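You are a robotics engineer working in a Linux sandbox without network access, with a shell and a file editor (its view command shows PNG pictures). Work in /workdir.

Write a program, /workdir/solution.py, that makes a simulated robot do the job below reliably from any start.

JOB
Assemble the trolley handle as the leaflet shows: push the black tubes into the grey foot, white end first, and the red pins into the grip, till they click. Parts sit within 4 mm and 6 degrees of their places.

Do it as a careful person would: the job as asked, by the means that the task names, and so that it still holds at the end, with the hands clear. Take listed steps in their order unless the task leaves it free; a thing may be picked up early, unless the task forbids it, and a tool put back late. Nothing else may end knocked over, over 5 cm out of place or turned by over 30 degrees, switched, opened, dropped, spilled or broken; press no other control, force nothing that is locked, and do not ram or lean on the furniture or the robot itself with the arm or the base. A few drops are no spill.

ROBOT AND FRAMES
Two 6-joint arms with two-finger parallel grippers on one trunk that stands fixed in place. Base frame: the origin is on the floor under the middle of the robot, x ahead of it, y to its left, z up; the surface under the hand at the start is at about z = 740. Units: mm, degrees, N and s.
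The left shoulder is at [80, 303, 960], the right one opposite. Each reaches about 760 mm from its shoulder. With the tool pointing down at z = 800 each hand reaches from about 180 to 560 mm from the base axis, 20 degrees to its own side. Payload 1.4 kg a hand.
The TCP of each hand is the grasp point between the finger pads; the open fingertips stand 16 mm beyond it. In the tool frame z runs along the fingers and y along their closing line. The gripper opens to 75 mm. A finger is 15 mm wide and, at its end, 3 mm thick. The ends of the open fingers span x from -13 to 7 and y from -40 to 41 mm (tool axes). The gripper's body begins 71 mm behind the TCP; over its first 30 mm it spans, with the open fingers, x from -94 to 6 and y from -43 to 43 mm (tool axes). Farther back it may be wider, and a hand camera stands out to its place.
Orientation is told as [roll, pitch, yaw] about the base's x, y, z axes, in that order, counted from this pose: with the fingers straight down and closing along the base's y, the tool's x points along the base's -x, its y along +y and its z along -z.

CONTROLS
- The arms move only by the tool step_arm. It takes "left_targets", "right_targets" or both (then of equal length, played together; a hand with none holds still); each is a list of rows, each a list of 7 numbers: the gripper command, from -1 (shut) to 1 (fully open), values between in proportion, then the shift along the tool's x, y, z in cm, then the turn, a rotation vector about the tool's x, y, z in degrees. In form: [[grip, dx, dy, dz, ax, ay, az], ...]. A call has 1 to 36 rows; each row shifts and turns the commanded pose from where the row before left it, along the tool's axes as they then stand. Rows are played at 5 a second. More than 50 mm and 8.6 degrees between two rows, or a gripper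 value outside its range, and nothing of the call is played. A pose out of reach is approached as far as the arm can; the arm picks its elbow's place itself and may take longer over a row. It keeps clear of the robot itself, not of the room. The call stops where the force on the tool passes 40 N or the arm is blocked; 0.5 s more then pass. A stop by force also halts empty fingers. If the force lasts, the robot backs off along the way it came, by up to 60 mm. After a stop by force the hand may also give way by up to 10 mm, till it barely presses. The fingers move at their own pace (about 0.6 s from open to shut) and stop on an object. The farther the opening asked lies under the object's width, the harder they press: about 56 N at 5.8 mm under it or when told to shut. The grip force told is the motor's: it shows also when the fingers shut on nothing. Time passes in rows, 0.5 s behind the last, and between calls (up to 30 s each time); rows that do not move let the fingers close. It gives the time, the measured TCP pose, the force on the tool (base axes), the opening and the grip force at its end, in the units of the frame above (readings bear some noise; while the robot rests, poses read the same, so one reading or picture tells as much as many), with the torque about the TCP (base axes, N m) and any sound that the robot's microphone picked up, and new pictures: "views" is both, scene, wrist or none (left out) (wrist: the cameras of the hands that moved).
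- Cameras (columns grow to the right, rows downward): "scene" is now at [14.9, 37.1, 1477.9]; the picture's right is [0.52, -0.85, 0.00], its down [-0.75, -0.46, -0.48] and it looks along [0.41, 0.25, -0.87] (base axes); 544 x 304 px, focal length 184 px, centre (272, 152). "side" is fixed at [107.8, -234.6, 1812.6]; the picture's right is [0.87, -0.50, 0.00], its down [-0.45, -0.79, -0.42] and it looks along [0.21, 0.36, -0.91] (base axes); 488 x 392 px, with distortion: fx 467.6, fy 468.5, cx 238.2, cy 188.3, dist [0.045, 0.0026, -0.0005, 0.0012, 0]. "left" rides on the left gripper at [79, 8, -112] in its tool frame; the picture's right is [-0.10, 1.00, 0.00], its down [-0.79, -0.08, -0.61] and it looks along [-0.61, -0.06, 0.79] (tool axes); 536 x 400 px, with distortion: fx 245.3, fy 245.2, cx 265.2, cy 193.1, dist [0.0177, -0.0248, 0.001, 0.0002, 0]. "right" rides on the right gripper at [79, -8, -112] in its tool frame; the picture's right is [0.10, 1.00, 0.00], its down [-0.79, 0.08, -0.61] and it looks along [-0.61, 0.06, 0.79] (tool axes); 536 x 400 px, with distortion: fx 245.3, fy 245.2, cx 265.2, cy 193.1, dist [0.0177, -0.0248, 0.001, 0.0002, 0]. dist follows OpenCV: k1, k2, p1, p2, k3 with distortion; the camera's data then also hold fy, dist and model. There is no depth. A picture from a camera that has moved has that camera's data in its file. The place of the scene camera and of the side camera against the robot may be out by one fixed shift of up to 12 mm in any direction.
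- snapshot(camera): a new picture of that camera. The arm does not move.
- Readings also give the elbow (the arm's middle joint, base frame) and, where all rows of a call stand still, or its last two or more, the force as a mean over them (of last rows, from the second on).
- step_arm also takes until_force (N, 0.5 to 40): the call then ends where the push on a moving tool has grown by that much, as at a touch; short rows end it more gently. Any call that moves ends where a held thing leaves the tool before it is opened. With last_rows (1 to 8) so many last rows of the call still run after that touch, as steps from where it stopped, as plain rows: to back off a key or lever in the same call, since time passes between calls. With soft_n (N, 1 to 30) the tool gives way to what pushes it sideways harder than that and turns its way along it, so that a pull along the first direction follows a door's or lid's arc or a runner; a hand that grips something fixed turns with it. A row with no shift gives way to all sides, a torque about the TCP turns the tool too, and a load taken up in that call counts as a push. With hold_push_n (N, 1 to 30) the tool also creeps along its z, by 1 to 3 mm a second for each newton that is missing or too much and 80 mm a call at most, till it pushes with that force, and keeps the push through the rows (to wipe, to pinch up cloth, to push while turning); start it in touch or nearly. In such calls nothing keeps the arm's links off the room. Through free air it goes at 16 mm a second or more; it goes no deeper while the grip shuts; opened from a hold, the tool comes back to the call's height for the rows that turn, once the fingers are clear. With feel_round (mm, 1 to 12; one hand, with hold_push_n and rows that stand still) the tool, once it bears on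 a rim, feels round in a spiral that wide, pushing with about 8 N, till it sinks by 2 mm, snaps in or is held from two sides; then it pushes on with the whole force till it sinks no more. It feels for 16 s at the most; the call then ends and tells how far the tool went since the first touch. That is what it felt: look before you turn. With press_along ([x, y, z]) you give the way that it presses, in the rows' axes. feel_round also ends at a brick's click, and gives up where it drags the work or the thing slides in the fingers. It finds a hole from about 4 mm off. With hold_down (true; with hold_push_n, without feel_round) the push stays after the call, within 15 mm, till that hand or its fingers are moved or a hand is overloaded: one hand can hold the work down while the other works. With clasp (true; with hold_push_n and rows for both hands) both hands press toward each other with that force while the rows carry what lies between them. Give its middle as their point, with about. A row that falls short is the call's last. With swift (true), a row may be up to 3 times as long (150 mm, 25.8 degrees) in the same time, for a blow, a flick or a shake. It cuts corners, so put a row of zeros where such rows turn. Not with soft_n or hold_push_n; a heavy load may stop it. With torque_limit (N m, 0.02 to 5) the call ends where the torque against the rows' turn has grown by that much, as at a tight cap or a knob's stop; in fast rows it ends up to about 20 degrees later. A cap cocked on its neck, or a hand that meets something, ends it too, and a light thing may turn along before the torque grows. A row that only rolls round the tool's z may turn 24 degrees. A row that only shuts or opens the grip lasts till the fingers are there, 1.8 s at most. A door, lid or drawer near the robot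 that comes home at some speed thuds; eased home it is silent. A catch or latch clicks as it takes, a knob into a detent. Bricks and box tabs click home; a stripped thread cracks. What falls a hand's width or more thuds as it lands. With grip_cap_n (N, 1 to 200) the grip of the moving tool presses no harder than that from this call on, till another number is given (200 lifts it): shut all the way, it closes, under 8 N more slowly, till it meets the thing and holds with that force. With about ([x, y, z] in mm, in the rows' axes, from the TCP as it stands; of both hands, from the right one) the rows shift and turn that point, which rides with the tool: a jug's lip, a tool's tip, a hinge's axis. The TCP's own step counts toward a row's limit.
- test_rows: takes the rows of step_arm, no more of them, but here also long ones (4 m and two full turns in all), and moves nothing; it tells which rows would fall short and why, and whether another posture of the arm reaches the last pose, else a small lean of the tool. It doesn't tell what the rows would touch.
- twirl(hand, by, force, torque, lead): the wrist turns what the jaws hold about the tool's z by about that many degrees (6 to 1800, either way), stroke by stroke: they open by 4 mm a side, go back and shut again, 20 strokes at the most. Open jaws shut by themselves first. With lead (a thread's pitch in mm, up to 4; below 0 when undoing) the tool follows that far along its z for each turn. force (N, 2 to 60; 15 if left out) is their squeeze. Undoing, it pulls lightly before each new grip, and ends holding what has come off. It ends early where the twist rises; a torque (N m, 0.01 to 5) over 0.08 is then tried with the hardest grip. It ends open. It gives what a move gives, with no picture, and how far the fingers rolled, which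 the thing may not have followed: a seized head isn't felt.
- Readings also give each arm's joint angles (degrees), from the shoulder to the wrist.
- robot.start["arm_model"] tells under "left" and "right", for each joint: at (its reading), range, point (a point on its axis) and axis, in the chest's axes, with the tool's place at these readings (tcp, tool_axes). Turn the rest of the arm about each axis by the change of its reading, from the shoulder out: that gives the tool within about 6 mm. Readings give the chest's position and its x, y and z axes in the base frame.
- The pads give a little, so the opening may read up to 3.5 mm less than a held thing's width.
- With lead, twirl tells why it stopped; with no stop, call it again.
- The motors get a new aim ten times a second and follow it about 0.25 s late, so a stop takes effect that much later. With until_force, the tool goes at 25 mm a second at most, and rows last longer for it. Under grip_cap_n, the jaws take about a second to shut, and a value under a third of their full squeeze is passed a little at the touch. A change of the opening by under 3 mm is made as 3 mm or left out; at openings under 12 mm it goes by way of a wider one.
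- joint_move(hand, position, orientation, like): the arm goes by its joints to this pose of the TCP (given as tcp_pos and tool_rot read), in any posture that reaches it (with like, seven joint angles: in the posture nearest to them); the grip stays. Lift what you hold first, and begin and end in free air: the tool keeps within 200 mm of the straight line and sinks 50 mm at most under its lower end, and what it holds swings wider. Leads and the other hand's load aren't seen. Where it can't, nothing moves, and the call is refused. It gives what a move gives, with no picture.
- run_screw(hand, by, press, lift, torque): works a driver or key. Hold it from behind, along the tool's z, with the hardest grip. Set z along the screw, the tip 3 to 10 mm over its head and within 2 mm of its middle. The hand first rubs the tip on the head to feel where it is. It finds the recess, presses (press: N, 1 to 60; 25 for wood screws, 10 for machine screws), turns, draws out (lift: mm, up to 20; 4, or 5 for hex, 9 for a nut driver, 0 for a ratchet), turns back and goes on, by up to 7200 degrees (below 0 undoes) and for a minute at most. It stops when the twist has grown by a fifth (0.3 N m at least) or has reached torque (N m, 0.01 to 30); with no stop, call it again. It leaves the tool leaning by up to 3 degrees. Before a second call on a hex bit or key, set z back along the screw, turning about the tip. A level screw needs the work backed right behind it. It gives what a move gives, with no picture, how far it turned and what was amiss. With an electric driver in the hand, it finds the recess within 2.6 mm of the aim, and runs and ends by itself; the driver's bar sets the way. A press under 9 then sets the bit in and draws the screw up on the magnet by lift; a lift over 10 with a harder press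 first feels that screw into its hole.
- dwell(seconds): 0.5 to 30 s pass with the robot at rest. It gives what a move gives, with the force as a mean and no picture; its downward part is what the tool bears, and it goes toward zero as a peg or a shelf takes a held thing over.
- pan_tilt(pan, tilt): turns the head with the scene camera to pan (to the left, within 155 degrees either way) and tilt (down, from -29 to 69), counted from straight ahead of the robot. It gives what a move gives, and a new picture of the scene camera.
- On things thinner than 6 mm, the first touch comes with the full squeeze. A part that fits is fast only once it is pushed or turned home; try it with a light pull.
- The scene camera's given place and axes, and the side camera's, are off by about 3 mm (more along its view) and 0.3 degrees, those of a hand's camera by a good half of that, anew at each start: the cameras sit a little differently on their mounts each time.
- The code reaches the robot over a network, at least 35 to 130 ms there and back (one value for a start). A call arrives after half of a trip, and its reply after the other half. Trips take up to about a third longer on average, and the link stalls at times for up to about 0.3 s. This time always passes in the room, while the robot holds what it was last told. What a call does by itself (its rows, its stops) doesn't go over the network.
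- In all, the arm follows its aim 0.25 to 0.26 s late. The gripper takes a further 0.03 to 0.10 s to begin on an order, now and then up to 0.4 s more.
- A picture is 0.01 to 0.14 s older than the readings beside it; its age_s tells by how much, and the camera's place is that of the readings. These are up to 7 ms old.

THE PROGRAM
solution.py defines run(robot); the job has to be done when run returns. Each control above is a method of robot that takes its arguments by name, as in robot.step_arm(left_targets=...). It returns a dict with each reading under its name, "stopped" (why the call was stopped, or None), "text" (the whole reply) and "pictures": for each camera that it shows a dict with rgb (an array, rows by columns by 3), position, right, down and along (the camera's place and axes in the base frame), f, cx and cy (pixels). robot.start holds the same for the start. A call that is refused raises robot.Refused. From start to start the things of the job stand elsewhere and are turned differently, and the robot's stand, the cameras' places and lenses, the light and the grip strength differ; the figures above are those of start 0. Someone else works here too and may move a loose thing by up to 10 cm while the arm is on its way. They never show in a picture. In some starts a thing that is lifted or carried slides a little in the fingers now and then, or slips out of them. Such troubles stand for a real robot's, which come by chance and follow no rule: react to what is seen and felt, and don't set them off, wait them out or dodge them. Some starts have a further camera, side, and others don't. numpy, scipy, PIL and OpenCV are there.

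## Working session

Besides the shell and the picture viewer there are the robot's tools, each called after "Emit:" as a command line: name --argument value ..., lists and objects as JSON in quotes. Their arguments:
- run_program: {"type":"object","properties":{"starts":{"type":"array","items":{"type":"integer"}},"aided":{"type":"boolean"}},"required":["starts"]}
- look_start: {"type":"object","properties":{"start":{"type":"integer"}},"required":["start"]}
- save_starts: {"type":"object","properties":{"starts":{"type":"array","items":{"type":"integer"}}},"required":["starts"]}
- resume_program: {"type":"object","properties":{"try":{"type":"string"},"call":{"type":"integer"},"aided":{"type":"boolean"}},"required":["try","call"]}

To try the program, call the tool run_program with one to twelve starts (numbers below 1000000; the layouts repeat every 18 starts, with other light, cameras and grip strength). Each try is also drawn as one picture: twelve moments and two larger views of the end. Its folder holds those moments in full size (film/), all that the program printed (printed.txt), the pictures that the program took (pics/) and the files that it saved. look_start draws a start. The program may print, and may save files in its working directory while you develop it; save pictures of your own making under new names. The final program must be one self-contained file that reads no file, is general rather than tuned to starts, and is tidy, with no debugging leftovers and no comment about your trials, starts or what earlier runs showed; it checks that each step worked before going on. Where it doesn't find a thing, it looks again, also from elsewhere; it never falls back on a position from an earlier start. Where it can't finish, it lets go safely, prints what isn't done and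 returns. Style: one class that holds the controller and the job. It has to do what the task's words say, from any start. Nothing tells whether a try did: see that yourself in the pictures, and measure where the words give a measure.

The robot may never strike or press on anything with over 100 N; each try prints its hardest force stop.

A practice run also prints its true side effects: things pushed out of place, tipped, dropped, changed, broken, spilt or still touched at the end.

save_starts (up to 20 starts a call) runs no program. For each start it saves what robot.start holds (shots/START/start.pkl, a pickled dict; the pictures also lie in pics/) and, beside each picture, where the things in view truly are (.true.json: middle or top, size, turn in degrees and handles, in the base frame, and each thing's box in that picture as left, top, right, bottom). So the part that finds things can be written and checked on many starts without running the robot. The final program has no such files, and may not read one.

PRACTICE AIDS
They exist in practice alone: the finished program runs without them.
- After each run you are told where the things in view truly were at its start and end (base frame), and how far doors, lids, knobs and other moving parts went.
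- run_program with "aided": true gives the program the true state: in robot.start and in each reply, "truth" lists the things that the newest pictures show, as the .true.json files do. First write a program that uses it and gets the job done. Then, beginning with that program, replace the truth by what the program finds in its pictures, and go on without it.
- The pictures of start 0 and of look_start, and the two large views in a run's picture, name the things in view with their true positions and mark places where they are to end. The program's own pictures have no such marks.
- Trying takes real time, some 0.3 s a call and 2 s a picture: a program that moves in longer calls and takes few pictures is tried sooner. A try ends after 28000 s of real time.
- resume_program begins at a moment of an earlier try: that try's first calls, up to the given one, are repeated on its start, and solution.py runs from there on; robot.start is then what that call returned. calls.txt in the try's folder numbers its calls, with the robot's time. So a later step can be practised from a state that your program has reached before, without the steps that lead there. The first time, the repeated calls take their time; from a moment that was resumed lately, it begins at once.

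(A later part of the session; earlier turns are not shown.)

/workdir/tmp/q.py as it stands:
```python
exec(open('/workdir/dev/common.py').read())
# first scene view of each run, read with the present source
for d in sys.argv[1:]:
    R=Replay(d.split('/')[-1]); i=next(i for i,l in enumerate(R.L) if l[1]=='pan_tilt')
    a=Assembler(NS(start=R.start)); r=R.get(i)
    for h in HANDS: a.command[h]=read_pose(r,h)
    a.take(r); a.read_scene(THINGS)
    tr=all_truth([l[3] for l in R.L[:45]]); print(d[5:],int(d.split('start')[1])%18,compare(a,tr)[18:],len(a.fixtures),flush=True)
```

```bash
cd /workdir; sed -i 's/,flush=True//' tmp/q.py; cp tmp/q.py dev/scene_check.py; L=($(ls -d runs/038_* runs/039_* runs/040_*)); (python3 tmp/q.py ${L[@]:0:18} > tmp/a.txt & python3 tmp/q.py ${L[@]:18} > tmp/b.txt; wait); cat tmp/a.txt tmp/b.txt | sed -E 's/\?//g; s/ [^ ]*\] [-0-9.]+ \|//; s/([0-9]+)\.[0-9]/\1/g' | cut -c1-170
```

```text
038_start108 0 .6 | fo 2/1 ou 2/-1 ou 1/0 be 4/-3 in 2/0 in 0/1 gr 1/-2 pi 4/-1 pi 3/3 bl 2/-1 missing  2
038_start109 1 .1 | fo 2/-0 ou 4/-1 ou 1/-1 be 4/-2 in 0/-0 in 1/-2 gr 1/-1 pi 0/3 pi 2/-7 bl 3/-0 missing  2
038_start110 2 5 | fo 0/-2 ou 1/-0 ou 1/-2 be 2/0 in 1/-1 in 0/-0 gr 1/0 pi 1/-9 pi 0/-6 bl 1/0 missing  2
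038_start111 3 .1 | fo 1/1 ou 2/-1 ou 3/1 be 1/-1 in 0/1 in 4/-1 gr 5/-2 pi 4/4 pi 2/8 bl 3/-0 missing  2
038_start112 4 .0 | fo 5/-0 ou 1/0 ou 5/1 be 5/1 in 0/0 in 3/0 gr 4/-0 pi 4/-2 pi 4/-5 bl 4/-0 missing  2
038_start113 5 .5 | fo 2/2 ou 1/-0 ou 1/-1 be 3/-1 in 0/-0 in 1/1 gr 5/-0 pi 1/4 pi 2/5 bl 3/-0 missing  3
038_start114 6 1 | fo 2/-1 ou 1/-1 ou 4/2 be 3/0 in 0/0 in 3/1 gr 1/0 pi 2/4 pi 3/-2 bl 2/0 missing  2
038_start115 7 -0 | fo 1/-0 ou 2/1 be 3/2 in 2/0 gr 0/1 pi 1/3 pi 2/-4 bl 3/-0 missing ['outer 2', 'inner 2'] 2
038_start116 8 .1 | fo 3/-0 ou 1/1 ou 3/-0 be 7/-1 in 1/-0 in 1/0 gr 3/1 pi 3/-7 pi 2/5 bl 3/-0 missing  2
038_start117 9  | fo 4/2 ou 3/-1 ou 0/0 be 7/1 in 2/-0 in 1/-1 gr 5/1 pi 1/1 pi 2/-0 bl 4/-0 missing  2
038_start118 10 0 | fo 0/2 ou 2/-0 be 4/1 in 0/0 gr 0/2 pi 2/-5 pi 1/7 bl 1/0 missing ['outer 2', 'inner 2'] 2
038_start119 11 .1 | fo 1/1 ou 1/0 ou 2/-1 be 2/-0 in 2/-0 in 1/-1 gr 4/1 pi 1/-7 pi 2/-5 bl 2/-0 missing  3
039_start113 5 .4 | fo 2/2 ou 0/-0 ou 0/-1 be 3/-1 in 0/-0 in 0/1 gr 5/-0 pi 1/4 pi 2/5 bl 4/-0 missing  2
039_start115 7 -0 | fo 1/-0 ou 2/1 be 3/2 in 2/0 gr 0/1 pi 3/-4 pi 2/3 bl 3/-0 missing ['outer 2', 'inner 2'] 2
039_start120 12 .3 | fo 5/2 ou 3/-0 ou 1/1 be 6/-1 in 0/0 in 3/-0 gr 6/-1 pi 6/8 pi 3/5 bl 3/-0 missing  3
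039_start121 13 .2 | fo 2/-1 ou 3/-0 ou 3/1 be 2/-0 in 1/1 in 1/-1 gr 3/1 pi 3/5 pi 1/11 bl 4/-0 missing  2
039_start122 14 1 | fo 0/-2 ou 1/-0 ou 2/-1 be 5/-1 in 2/-0 in 2/1 gr 0/-1 pi 2/4 pi 2/-11 bl 2/0 missing  3
039_start123 15 .2 | fo 2/-0 ou 3/0 ou 3/-1 be 4/-2 in 0/1 in 1/-0 gr 0/1 pi 4/-1 pi 3/-8 bl 5/-0 missing  2
039_start124 16 .0 | fo 1/-1 ou 1/0 ou 1/0 be 4/2 in 1/-1 in 0/0 gr 2/1 pi 1/-7 pi 3/11 bl 3/-0 missing  2
039_start125 17 4 | fo 1/-2 ou 1/-1 ou 2/0 be 1/0 in 2/-1 in 9/1 gr 5/-2 pi 1/-1 pi 1/-5 missing ['block'] 1
039_start131 5 -0 | fo 2/2 ou 2/-0 ou 1/-1 be 6/-1 in 1/-0 in 2/1 gr 5/-0 pi 1/4 pi 3/5 bl 4/-0 missing  3
039_start133 7 -1 | fo 65/-2 ou 64/-3 be 59/0 in 72/-1 in 566/-66 gr 72/-1 pi 79/1 pi 74/-6 bl 79/-2 missing ['outer 2'] 2
039_start136 10 .1 | fo 2/-2 ou 0/-1 be 8/1 in 0/-0 gr 1/-2 pi 2/-5 pi 3/7 bl 4/-0 missing ['outer 2', 'inner 2'] 2
039_start143 17  | fo 1/-2 ou 0/-2 ou 1/-0 be 0/-0 in 0/1 in 5/0 gr 1/2 pi 1/-1 pi 0/-5 missing ['block'] 1
040_start100 10 -0 | fo 56/1 ou 58/-1 be 53/0 in 59/-1 in 485/-61 gr 61/1 pi 64/-6 pi 66/-9 bl 66/-1 missing ['outer 2'] 2
040_start105 15 .0 | fo 0/-0 ou 3/0 ou 3/-1 be 2/-2 in 1/1 in 1/-0 gr 1/1 pi 3/-8 pi 3/-1 bl 4/-0 missing  2
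040_start107 17 2 | fo 1/-2 ou 2/-1 ou 2/0 be 5/0 in 4/2 in 7/1 gr 2/2 pi 5/-1 pi 2/10 missing ['block'] 1
040_start115 7 -0 | fo 1/-0 ou 2/1 be 3/2 in 2/0 gr 0/1 pi 3/11 pi 2/3 bl 3/-0 missing ['outer 2', 'inner 2'] 2
040_start123 15 .2 | fo 2/-0 ou 3/0 ou 3/-1 be 4/-2 in 0/1 in 1/-0 gr 0/1 pi 3/-8 pi 4/-1 bl 5/-0 missing  2
040_start125 17 4 | fo 1/-2 ou 1/-1 ou 2/0 be 1/0 in 2/-1 in 8/1 gr 6/-2 pi 1/-1 pi 1/-5 missing ['block'] 1
040_start136 10 .1 | fo 2/-2 ou 0/-1 be 8/1 in 0/-0 gr 1/-2 pi 2/-5 pi 3/7 bl 4/-0 missing ['outer 2', 'inner 2'] 2
040_start143 17  | fo 1/-2 ou 0/-2 ou 2/-0 be 0/-0 in 1/1 in 5/0 gr 2/2 pi 1/-1 pi 0/-5 missing ['block'] 1
040_start154 10 | fo 1/-2 ou 2/-0 be 3/-3 in 0/0 gr 1/-2 pi 1/-5 pi 2/7 bl 2/0 missing ['outer 2', 'inner 2'] 2
040_start161 17 .2 | fo 3/2 ou 2/-2 ou 3/-0 be 5/-0 in 2/1 in 2/0 gr 6/-2 pi 2/-1 pi 2/-5 missing ['block'] 1
040_start95 5 | fo 1/-2 ou 2/0 ou 1/-0 be 1/-1 in 0/0 in 0/-1 gr 2/0 pi 1/4 pi 1/5 bl 2/0 missing  2
040_start97 7 .1 | fo 3/-0 ou 3/1 be 4/2 in 3/0 gr 0/1 pi 3/-4 pi 1/3 bl 5/-0 missing ['outer 2', 'inner 2'] 2
```

```bash
cd /workdir; awk '/join bezel/{f=1} f{print} /CK 2bezel/{exit}' runs/040_start123/notes.txt | grep -v "^   at\|search\|release\|recover\|join\|fetch" | cut -c1-125 | head -70
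```

```text
[354 466s] shift_part left bezel
[356 472s] grasp left bezel
[377 508s] grasp right bezel
[389 526s] grasp left foot
[399 542s] engage bezel 0
     true [   0.4 -250.9    3. ] yaw 10.0 10.0 z [740.0, 773.0] [740.0, 766.0] est [   0.1 -251.9    8.7] sd [0.4, 0.4, 0.54,
     true [   2.4 -240.1    3. ] yaw 10.0 10.0 z [740.0, 772.0] [740.0, 766.0] est [   1.6 -240.     8.6] sd [0.38, 0.56, 0.5
     true [   2.4 -240.1    3. ] yaw 10.0 10.0 z [740.0, 772.0] [740.0, 766.0] est [   1.9 -240.7    9.2] sd [0.36, 0.4, 0.52
     true [   2.5 -239.1    5. ] yaw 10.0 10.0 z [740.0, 775.0] [740.0, 766.0] est [   2.6 -240.6    9.9] sd [0.36, 0.52, 0.5
PRINT Trouble: the bezel does not come into line
[437 590s] grasp right bezel
[451 605s] grasp left foot
[460 619s] engage bezel 0
     true [   2.2 -252.2    2. ] yaw 10.0 10.0 z [740.0, 770.0] [740.0, 766.0] est [   3.6 -253.5    6.9] sd [0.4, 0.41, 0.55
     true [   1.4 -239.9    2. ] yaw 10.0 10.0 z [740.0, 771.0] [740.0, 766.0] est [   2.5 -239.6    7.5] sd [0.36, 0.58, 0.5
     true [   1.4 -239.9    3. ] yaw 10.0 10.0 z [740.0, 772.0] [740.0, 766.0] est [   3.  -239.9    8. ] sd [0.36, 0.6, 0.53
     true [   2.4 -240.1    4. ] yaw 10.0 10.0 z [740.0, 773.0] [740.0, 766.0] est [   3.7 -240.3    8.5] sd [0.35, 0.61, 0.5
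PRINT Trouble: the bezel does not come into line
[500 670s] grasp right bezel
[517 689s] grasp left foot
[527 705s] engage bezel 0
     true [  -0.5 -250.7    4. ] yaw 10.0 10.0 z [740.0, 774.0] [740.0, 766.0] est [   1.4 -252.2    9.8] sd [0.39, 0.4, 0.55
     true [   1.5 -238.9    4. ] yaw 10.0 10.0 z [740.0, 774.0] [740.0, 766.0] est [   2.7 -239.5    9.5] sd [0.36, 0.55, 0.5
     true [   1.5 -238.9    4. ] yaw 10.0 10.0 z [740.0, 774.0] [740.0, 766.0] est [   3.1 -240.1    8.9] sd [0.35, 0.57, 0.5
     true [   1.7 -237.9    4. ] yaw 10.0 10.0 z [740.0, 775.0] [740.0, 766.0] est [   3.9 -239.6    9.7] sd [0.34, 0.6, 0.48
PRINT Trouble: the bezel does not come into line
[566 754s] grasp right bezel
[581 772s] grasp left foot
[590 786s] engage bezel 0
     true [   3.8 -250.7    5. ] yaw 9.0 9.0 z [740.0, 776.0] [740.0, 766.0] est [   3.1 -251.1   10.2] sd [0.38, 0.4, 0.53, 
     true [   4.4 -240.7    6. ] yaw 9.0 9.0 z [740.0, 777.0] [740.0, 766.0] est [   3.8 -241.1   10.6] sd [0.34, 0.44, 0.48,
     true [   4.4 -240.7    6. ] yaw 9.0 9.0 z [740.0, 777.0] [740.0, 766.0] est [   3.9 -240.9   10.8] sd [0.33, 0.42, 0.47,
     true [   4.4 -240.7    6. ] yaw 9.0 9.0 z [740.0, 777.0] [740.0, 766.0] est [   4.  -240.6   10.7] sd [0.33, 0.36, 0.46,
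PRINT Trouble: the bezel does not come into line
[630 837s] grasp right bezel
[644 853s] grasp left foot
[654 869s] engage bezel 0
     true [   0.7 -251.2    4. ] yaw 9.0 9.0 z [740.0, 774.0] [740.0, 766.0] est [   1.3 -252.5   10.3] sd [0.39, 0.4, 0.56, 
     true [   2.6 -239.4    4. ] yaw 8.0 9.0 z [740.0, 774.0] [740.0, 766.0] est [   4.2 -240.     9. ] sd [0.34, 0.56, 0.49,
     true [   3.6 -239.5    5. ] yaw 9.0 9.0 z [740.0, 775.0] [740.0, 766.0] est [   4.6 -240.5    9.6] sd [0.33, 0.43, 0.47,
     true [   3.6 -239.5    5. ] yaw 9.0 9.0 z [740.0, 776.0] [740.0, 766.0] est [   4.7 -240.3    9.6] sd [0.32, 0.35, 0.46,
PRINT Trouble: the bezel does not come into line
[696 921s] grasp right bezel
[710 939s] grasp left foot
[719 953s] engage bezel 0
     true [  -2.4 -251.7    4. ] yaw 9.0 9.0 z [744.0, 771.0] [740.0, 766.0] est [  -0.4 -252.1    4. ] sd [0.38, 0.36, 0.38,
     true [  -1.7 -240.7    3. ] yaw 9.0 9.0 z [743.0, 770.0] [740.0, 766.0] est [  -0.1 -241.     2.9] sd [0.35, 0.39, 0.36,
shove 16 0 [724] off [ 0.2 16.3 -0.3] rot [ 0.1  0.1 -0.1] FR [-1.6, -1.8, 0.5] FL [0.1, 0.2, 17.7] w 35.3 25.0
shove 11 0.3 [725] off [ 0.7 10.8 -0. ] rot [-0.2  0.  -0. ] FR [-1.3, -1.8, 2.1] FL [0.3, 0.1, 18.6] w 35.3 25.0
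shove 5 0.8 [726] off [0.8 2.6 0.3] rot [ 0.3  0.1 -0.1] FR [0.1, 1.1, 0.8] FL [1.4, -1.0, 18.2] w 35.3 25.0
     true [  -1.4 -219.5    0. ] yaw 9.0 9.0 z [740.0, 766.0] [740.0, 766.0] est [   0.5 -220.5   -0.3] sd [0.36, 0.45, 0.37,
[727 966s] slide bezel 0 2
[727 966s] push_home bezel 0
shove 0 4 [728] off [ 0.3 -0.  -0.1] rot [ 0.1  0.4 -0. ] FR [-1.6, -1.1, 0.0] FL [0.1, -1.3, 17.7] w 35.3 25.0
shove -2 7 [729] off [ 0.3 -0.1  0.5] rot [-0.5  0.3  0.1] FR [-2.9, -2.6, 0.7] FL [-3.2, -0.2, 15.7] w 35.3 25.0
review bezel -3.1
     true [  -1.2 -218.5    0. ] yaw 9.0 9.0 z [740.0, 766.0] [740.0, 766.0] est [  -0.1 -215.     0.3] sd [0.23, 1.15, 0.26,
CK 2bezel call 738 t 985.6
```

```bash
cd /workdir && ls && wc -l src/*.py && cat mk.sh final.sh sm.sh nt.sh && ls runs | tail -30
```

```text
dev
final.sh
mk.sh
nt.sh
pics
runs
shots
sm.sh
solution.py
src
start0
tmp
   178 src/a_geo.py
   167 src/b_shapes.py
   293 src/c_vision.py
   208 src/d_state.py
   192 src/e_see.py
   178 src/f_move.py
   364 src/g_plan.py
   379 src/h_job.py
    53 src/i_run.py
  2012 total
#!/bin/sh
cd /workdir && cat src/*.py dev/harness.py ${1:-tmp/main.py} > solution.py && python3 -c "
ns={}; exec(compile(open('solution.py').read(),'solution.py','exec'),ns); ns['run']; print('ok')"
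#!/bin/sh
cd /workdir && { cat src/*.py; printf '\n\ndef run(robot):\n    Assembler(robot).assemble()\n'; } > solution.py && python3 -c "
ns={}; exec(compile(open('solution.py').read(),'solution.py','exec'),ns); ns['run']; print('ok')"
#!/bin/sh
# summary of a run: checkpoints with call numbers, presses, troubles
for d in /workdir/runs/$1*; do echo "$(basename $d): $(grep -E '^CK|^PRINT|SNAP|^review' $d/notes.txt | sed -E 's/^CK (\S+) call ([0-9]+).*/\1@\2/; s/^PRINT (Trouble: )?(.*)/<\2>/; s/^press \[[0-9]+\] ([0-9]+).*/snap\1/; s/^review (\S\S)\S*( [12])? /r\1/' | cut -c1-150 | tr '\n' ' ')"; done
#!/bin/sh
d=$(ls -d /workdir/runs/${1:-[0-9]}* | tail -1); echo $d; grep -v '^ *\(~\|\^\)' $d/notes.txt | tail -${2:-60} | cut -c1-${3:-260}
038_start116
038_start117
038_start118
038_start119
039_start113
039_start115
039_start120
039_start121
039_start122
039_start123
039_start124
039_start125
039_start131
039_start133
039_start136
039_start143
040_start100
040_start105
040_start107
040_start115
040_start123
040_start125
040_start136
040_start143
040_start154
040_start161
040_start95
040_start97
041_start10
041_start7
```

```bash
cd /workdir && cat src/a_geo.py src/b_shapes.py
```

```text
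"""Two-handed assembly of the trolley handle.

Lengths are in mm, angles in degrees, forces in N. Poses are 4 x 4 transforms; a twist is a shift and a rotation vector.
"""
from bisect import insort
from itertools import islice, product
from types import SimpleNamespace as NS

import cv2
import numpy as np
from scipy.spatial import ConvexHull
from scipy.spatial.transform import Rotation

TABLE = 740.0
HANDS = ('left', 'right')
SIDE = {'left': 1.0, 'right': -1.0}
OTHER = {'left': 'right', 'right': 'left'}
DOWN = np.diag([-1.0, 1.0, -1.0, 1.0])


# ---------------------------------------------------------------- geometry

def shift(x=0.0, y=0.0, z=0.0):
    T = np.eye(4)
    T[:3, 3] = x, y, z
    return T


def turn(axis, degrees):
    c, s = np.cos(np.radians(degrees)), np.sin(np.radians(degrees))
    i, j = {'x': (1, 2), 'y': (2, 0), 'z': (0, 1)}[axis]
    T = np.eye(4)
    T[i, i] = T[j, j] = c
    T[i, j], T[j, i] = -s, s
    return T


def inv(T):
    out = np.eye(4)
    out[:3, :3] = T[:3, :3].T
    out[:3, 3] = -T[:3, :3].T @ T[:3, 3]
    return out


def apply(T, points):
    return np.asarray(points, float) @ T[:3, :3].T + T[:3, 3]


def from_twist(v):
    T = shift(*v[:3])
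    T[:3, :3] = cv2.Rodrigues(np.radians(np.asarray(v[3:], float)))[0]
    return T


def to_twist(T):
    return np.r_[T[:3, 3], np.degrees(Rotation.from_matrix(T[:3, :3]).as_rotvec())]


def adjoint(T):
    """Carries a twist of the frame at T over to the frame that T is given in."""
    A = np.zeros((6, 6))
    A[:3, :3] = A[3:, 3:] = T[:3, :3]
    A[:3, 3:] = np.radians(np.cross(T[:3, 3], T[:3, :3].T).T)
    return A


def flat(x, y, z, yaw):
    return shift(x, y, z) @ turn('z', yaw)


def yaw_of(T):
    return np.degrees(np.arctan2(-T[0, 1], T[1, 1]))


def wrap(angle, period=360.0):
    return (angle + period / 2) % period - period / 2


def pointing(x, y, z, yaw=0.0, tilt=0.0):
    """A tool pose with the fingers down, turned by yaw and then tipped forward by tilt."""
    return flat(x, y, z, yaw) @ turn('y', -tilt) @ DOWN


# ---------------------------------------------------------------- arms

JOINT_LOW = np.array([-100.0, -60.0, 22.0, -83.0, 8.0, -112.0])
JOINT_HIGH = np.array([100.0, 112.0, 169.0, 83.0, 172.0, 112.0])
JOINT_SPRING = np.radians([80.0, 80.0, 80.0, 10.0, 10.0, 10.0])
LINK_MASSES = ((1, (0, 0, 130), 1.3), (2, (-55, 0, 120), 1.0), (3, (0, 0, 40), 0.45), (4, (0, 0, 0), 0.35), (5, (0, 0, 70), 0.7))


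def arm_base(hand):
    return shift(60, 300 * SIDE[hand], 959.65)


def joint_frames(hand, q):
    """Frames behind each of the six joints, then that of the TCP."""
    s = SIDE[hand]
    steps = (arm_base(hand) @ turn('z', -s * q[0]), shift(20.1, 0, 0) @ turn('y', q[1]),
             shift(0, 0, 264) @ turn('y', q[2]), shift(-60, 0, 244.9) @ turn('y', q[3]),
             shift(0, 0, 73.6) @ turn('x', -s * (q[4] - 90)), turn('z', -s * q[5]), shift(44.05, 0, 166.5))
    frames = [steps[0]]
    for step in steps[1:]:
        frames.append(frames[-1] @ step)
    return frames


def forward(hand, q):
    return joint_frames(hand, q)[-1]


def jacobian(hand, frames):
    """Base-frame shift of the TCP and turn of the tool for one radian of each joint."""
    s = SIDE[hand]
    axes = np.array([f[:3, k] * g for f, k, g in zip(frames, (2, 1, 1, 1, 0, 2), (-s, 1, 1, 1, -s, -s))])
    levers = frames[-1][:3, 3] - np.array([f[:3, 3] for f in frames[:6]])
    return np.vstack([np.cross(axes, levers).T, axes.T])


def wrench(T, point, force):
    """A force at a point, as force and torque about the origin of T."""
    return np.r_[force, np.cross(point - T[:3, 3], force)]


def own_weight(hand, frames):
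    """What the arm's weight puts on each joint, in N m."""
    J = jacobian(hand, frames)
    return sum(wrench(frames[-1], apply(frames[k], middle), (0, 0, -9.81 * mass)) @ J * (np.arange(6) <= k)
               for k, middle, mass in LINK_MASSES) / 1000


def inverse(hand, T):
    """Joint angles for one or many TCP poses; where a pose is too far off, the elbow comes out straight."""
    s = SIDE[hand]
    x, y, z = np.moveaxis(T[..., :3, 3] - T[..., :3, :3] @ (44.05, 0, 166.5) - arm_base(hand)[:3, 3], -1, 0)
    swing = np.arctan2(y, x)
    outward = np.cos(swing) * T[..., 0, 2] + np.sin(swing) * T[..., 1, 2]
    side = [np.cos(swing) * T[..., 1, k] - np.sin(swing) * T[..., 0, k] for k in range(3)]
    pitch, lean, roll = np.arctan2(outward, T[..., 2, 2]) % (2 * np.pi), -np.arcsin(np.clip(side[2], -1, 1)), np.arctan2(side[0], side[1])
    r, z = np.hypot(x, y) - 20.1 - 73.6 * np.sin(pitch), z - 73.6 * np.cos(pitch)
    fore, crook = np.hypot(60, 244.9), np.arctan2(60, 244.9)
    bend = np.arccos(np.clip((r * r + z * z - 264 ** 2 - fore ** 2) / (2 * 264 * fore), -1, 1))
    upper = np.arctan2(r, z) - np.arctan2(fore * np.sin(bend), 264 + fore * np.cos(bend))
    return np.degrees(np.stack([-s * swing, upper, bend + crook, pitch - upper - bend - crook, np.pi / 2 - s * lean, -s * roll], -1))


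def spare_of(q):
    """The degrees left to the nearest joint limit (negative: out of reach)."""
    return np.minimum(q - JOINT_LOW, JOINT_HIGH - q).min(-1)


def ready_pose(hand, z):
    return pointing(360, 280 * SIDE[hand], z, 0, 10)


def drawn_in(hand, T):
    """A tool pose moved toward the shoulder as far as needed to leave the arm well bent."""
    way = (apply(T, (-44, 0, -240)) - arm_base(hand)[:3, 3])[:2]
    return shift(*way * min(420 / np.linalg.norm(way) - 1, 0)) @ T


def glide(hand, A, B, pace=28.0):
    """Tool poses from A to B that start and end gently, at about `pace` mm a row, with the wrist turning the way it can."""
    ends = []
    for T in (A, B):
        angles = Rotation.from_matrix((T @ DOWN)[:3, :3]).as_euler('ZYX', degrees=True)
        swing = -SIDE[hand] * inverse(hand, T)[0]
        ends.append(np.r_[T[:3, 3], swing + wrap(angles[0] - swing), angles[1:]])
    change = ends[1] - ends[0]
    count = int(max(np.linalg.norm(change[:3]), 5.6 * np.linalg.norm(change[3:])) / pace) + 2
    shares = (1 - np.cos(np.pi * np.arange(1, count + 1) / count)) / 2
    return [flat(*v[:4]) @ turn('y', v[4]) @ turn('x', v[5]) @ DOWN for v in ends[0] + shares[:, None] * change]


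def read_pose(reply, hand):
    T = shift(*reply[hand + '_tcp_pos'])
    T[:3, :3] = Rotation.from_euler('xyz', reply[hand + '_tool_rot'], degrees=True).as_matrix()
    return T @ DOWN


# ---------------------------------------------------------------- shapes
# A part's frame has its origin in the part's middle, x across the handle, y toward the foot's closed back and z up.
# A pin's y runs from its head to its tip.

SOCKET = 65.0


def block(xs, ys, zs):
    return np.array([(x, y, z) for x in xs for y in ys for z in zs], float)


def sleeve(x, outer, bore):
    """Four walls round a rectangular bore along y; outer and bore list (y, half width, half height)."""
    rings = list(outer) + list(bore)
    walls = [[(x + s * a, y, e * b) for y, a, b in rings for s in (-1, 1)] for e in (-1, 1)]
    walls += [[(x + e * a, y, s * b) for y, a, b in rings for s in (-1, 1)] for e in (-1, 1)]
    return [np.array(w, float) for w in walls]


def turned(*rings):
    """A round solid along y; rings list (y, radius)."""
    a = np.arange(24) * np.pi / 12
    return np.vstack([np.c_[r * np.cos(a), np.full(24, y), r * np.sin(a)] for y, r in rings])


def rounded(half, y0, y1, height, r):
    ways = [(np.cos(a) * np.cos(e), np.sin(a) * np.cos(e), np.sin(e)) for a in np.radians([0, 30, 60, 90]) for e in np.radians([0, 30, 60])]
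    corner = np.array(ways + [(0, 0, 1)]) * r + (half - r, (y1 - y0) / 2 - r, height - r)
    return np.vstack([corner * signs for signs in block((-1, 1), (-1, 1), (-1, 1))]) + (0, (y0 + y1) / 2, 0)


def web(y0, y1, height):
    half, wall = SOCKET - 16.8, 2.0
    solids = [block((-half, half), ys, zs) for ys, zs in
              (((y0, y0 + wall), (-height, height)), ((y1 - wall, y1), (-height, height)), ((y0 + wall, y1 - wall), (-1, 1)))]
    return solids + [block((x - wall / 2, x + wall / 2), (y0 + wall, y1 - wall), (-height, height)) for x in (-24, 0, 24)]


def hole_rim(x, y, z, radius):
    a = np.arange(17) * np.pi / 8
    points = np.c_[x + radius * np.cos(a), y + radius * np.sin(a), np.full(17, z)]
    return [(p, q, (0, 0, 1)) for p, q in zip(points, points[1:])]


def prism(outline, height):
    return np.vstack([np.c_[outline, np.full(len(outline), z)] for z in (TABLE, TABLE + height)])


def skin(solids, pitch):
    """Points spread over the faces of convex solids."""
    points = []
    for solid in solids:
        for a, b, c in solid[ConvexHull(solid).simplices]:
            n = int(np.linalg.norm([b - a, c - a, c - b], axis=1).max() / pitch) + 1
            points += [a + (b - a) * i / n + (c - a) * j / n for i in range(n + 1) for j in range(n + 1 - i)]
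    points = np.array(points)
    return np.vstack([points[np.unique(np.round(points / pitch), axis=0, return_index=True)[1]], *solids])


def faces_of(solids, margins=0.0):
    """The planes that bound some convex solids, and where each solid's planes begin in that list."""
    planes = [np.unique(np.round(ConvexHull(s).equations, 6), axis=0) - (0, 0, 0, margin)
              for s, margin in zip(solids, np.broadcast_to(margins, len(solids)))]
    return NS(planes=np.vstack(planes).astype(np.float32), starts=np.cumsum([0] + [len(p) for p in planes[:-1]]), solids=solids)


def distance_to(body, points):
    """Roughly how far each point lies outside the nearest solid (negative: inside)."""
    d = np.asarray(points, np.float32) @ body.planes[:, :3].T + body.planes[:, 3]
    return np.maximum.reduceat(d, body.starts, 1).min(1)


def ray_hits(body, eye, points, reach, grow=0.0):
    """Whether the line from the eye toward each point meets a solid within `reach` times the way to the point."""
    normals = body.planes[:, :3]
    gap = (grow - normals @ eye - body.planes[:, 3]).astype(np.float32)
    rate = (points - eye).astype(np.float32) @ normals.T
    t = gap / np.where(np.abs(rate) < 1e-6, 1e-6, rate)
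    enter = np.maximum.reduceat(np.where(rate <= -1e-6, t, 0), body.starts, 1)
    leave = np.minimum.reduceat(np.where(rate <= -1e-6, np.inf, t), body.starts, 1)
    return ((enter < leave) & (enter < np.reshape(reach, (-1, 1)))).any(1)


def make_shape(solids, marks=(), boxes=(), rest=0.0, colour='dark', pitch=2.5):
    """Points along every true edge of a union of convex solids, with the faces that meet there.

    marks are lines drawn on faces, boxes the footprint as (x0, x1, y0, y1), rest the height of the middle over the table.
    The flanks of a silver part mirror the mat, so only its top and its ends make its outline.
    """
    edges = [(np.array(a, float), np.array(b, float), n, n, 1) for a, b, n in marks]
    for points in solids:
        hull = ConvexHull(points)
        for i, near in enumerate(hull.neighbors):
            for j in near[near > i]:
                n, m = hull.equations[i, :3], hull.equations[j, :3]
                if n @ m < 0.9995:
                    a, b = np.intersect1d(hull.simplices[i], hull.simplices[j])
                    edges.append((points[a], points[b], n, m, 0))
    rows = []
    for a, b, n, m, drawn in edges:
        length = np.linalg.norm(b - a)
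        count = int(np.ceil(length / pitch))
        rows += [np.r_[a + (b - a) * (i + 0.5) / count, (b - a) / length, n, m, length / count, drawn] for i in range(count)]
    rows = np.array(rows)
    body = faces_of(solids)
    point, along, n, drawn = rows[:, :3], rows[:, 3:6], rows[:, 6:9], rows[:, 13] > 0
    around = (np.arange(24) + 0.5) * np.pi / 12
    filled = sum(distance_to(body, point + 0.2 * (np.cos(a) * n + np.sin(a) * np.cross(along, n))) < 0 for a in around)
    smooth = ((n * rows[:, 9:12]).sum(1) > 0.8) & ~drawn
    keep = drawn | (filled < 21) & ((filled != 12) | smooth)
    bulk = [block(b[:2], b[2:], (-rest, rest)) for b in boxes] if boxes and colour != 'red' else solids
    xs, ys = boxes[0][:2], boxes[0][2:]
    top_and_ends = [block(xs, ys, (rest - 0.1, rest))] + [block(xs, (y, y - 0.1 * np.sign(y)), (-rest, rest)) for y in ys]
    return NS(point=point[keep], along=along[keep], faces=rows[keep, 6:12].reshape(-1, 2, 3), length=rows[keep, 12], drawn=drawn[keep],
              smooth=smooth[keep], hollow=(filled > 12)[keep] & ~drawn[keep], body=body, bulk=faces_of(bulk),
              outline=faces_of(top_and_ends) if colour == 'silver' else body, skin=skin(bulk, 10), boxes=boxes, rest=rest, colour=colour)


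def part_shapes():
    foot = [rounded(88, 9.5, 20, 13, 2.3)] + web(-14.3, 9.5, 12)
    bezel = web(-15, 10.5, 11)
    arc = np.radians(np.arange(0, 91, 15))
    corners = [(s * (65.4 + 15 * np.cos(a)), -24 - 15 * np.sin(a), z) for s in (-1, 1) for a in arc for z in (-13, 13)]
    grip = [np.vstack([corners, block((-80.4, 80.4), [-9.2], (-13, 13))]), block((-17, 17), (-42, -39), (-7, 7))]
    for x in (-SOCKET, SOCKET):
        foot += sleeve(x, [(-20, 16.8, 13), (9.5, 16.8, 13)], [(-20, 15.3, 11.4), (-17, 13.3, 9.3), (9.5, 13.3, 9.3)])
        bezel += sleeve(x, [(-5.6, 16.8, 13), (15, 16.8, 13)], [(15, 15.3, 11.4), (12, 13.3, 9.3), (-5.6, 13.3, 9.3)])
        bezel += sleeve(x, [(-5.6, 18.8, 13), (-15, 18.8, 13)], [(-15, 12.8, 8.8), (-12, 10.8, 6.85), (-5.6, 10.8, 6.85)])
        grip += sleeve(x, [(-9.2, 15.4, 13), (39, 15.4, 13)], [(39, 12.8, 8.8), (36, 10.8, 6.85), (-9.2, 10.8, 6.85)])
    outer = sleeve(0, [(-115, 13, 9), (105, 13, 9)], [(-115, 11.5, 7.5), (105, 11.5, 7.5)])
    outer.append(np.vstack([block((-13, 13), (105, 111), (-9, 9)), block((-11.5, 11.5), [115], (-7.5, 7.5))]))
    seam = [((-13, 105, 9), (13, 105, 9), (0, 0, 1))] + [((13 * s, 105, -9), (13 * s, 105, 9), (s, 0, 0)) for s in (-1, 1)]
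    inner = sleeve(0, [(-135, 10.5, 6.5), (135, 10.5, 6.5)], [(-135, 9.3, 5.3), (135, 9.3, 5.3)])
    pin = [turned((-15.5, 7.5), (-6, 7.5)), turned((-6, 3), (12.5, 3), (15.5, 1.7))]
    return dict(
        foot=make_shape(foot, (), [(-88, 88, 9.5, 20), (-81.8, 81.8, -14.3, 9.5), (-81.8, -48.2, -20, -14.3), (48.2, 81.8, -20, -14.3)], 13),
        bezel=make_shape(bezel, (), [(-83, 83, -15, 10.5), (-81.8, -48.2, 10.5, 15), (48.2, 81.8, 10.5, 15)], 13),
        grip=make_shape(grip, hole_rim(-SOCKET, 24.5, 13, 3.6) + hole_rim(SOCKET, 24.5, 13, 3.6),
                        [(-79, 79, -39, -9.2), (-80.4, -49.6, -25, 39), (49.6, 80.4, -25, 39)], 13),
        outer=make_shape(outer, seam, [(-13, 13, -115, 115)], 9),
        inner=make_shape(inner, hole_rim(0, -120.5, 6.5, 3.6) + hole_rim(0, 120.5, 6.5, 3.6), [(-10.5, 10.5, -135, 135)], 6.5, 'silver'),
        pin=make_shape(pin, (), [(-7.5, 7.5, -15.5, -6), (-3, 3, -6, 15)], 7.5, 'red', 1.2),
        block=make_shape([block((-48, 48), (-22, 22), (-10, 10))], (), [(-48, 48, -22, 22)], 10, 'wood'))


def finger_solids(width):
    solids = []
    for s in (-1, 1):
        cuts = [block((6, far), (s * width / 2, s * (width / 2 + thick)), [z])
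                for z, far, thick in ((16, -6, 3), (-9, -24, 9), (-48, -60, 25), (-56, -92, 26), (-69, -92, 26))]
        solids += [np.vstack(cuts[0:2]), np.vstack(cuts[1:3]), np.vstack(cuts[2:5])]
    return solids


PALM = [block((-94, 5), (-46, 46), (-101, -62)), block((-75, -13), (-31, 31), (-205, -101))]
UPPER_ARM = [(1, block((-32, 32), (-42, 42), (-35, 295))), (2, block((-98, 40), (-48, 48), (-40, 70)))]
LOWER_ARM = [(2, block((-95, -25), (-38, 38), (0, 280))), (3, block((-36, 36), (-42, 42), (-36, 108))),
             (6, block((62, 96), (-22, 22), (-140, -100))), (6, block((-15, 80), (-16, 16), (-150, -122)))]
BASE_PLATE = block((-300, 157), (-428, 428), (801, 845))


def arm_solids(hand, q):
    """Upper arm, forearm, wrist and hand camera in the base frame."""
    frames = joint_frames(hand, q)
    return [apply(frames[k], solid) for k, solid in UPPER_ARM + LOWER_ARM]
```

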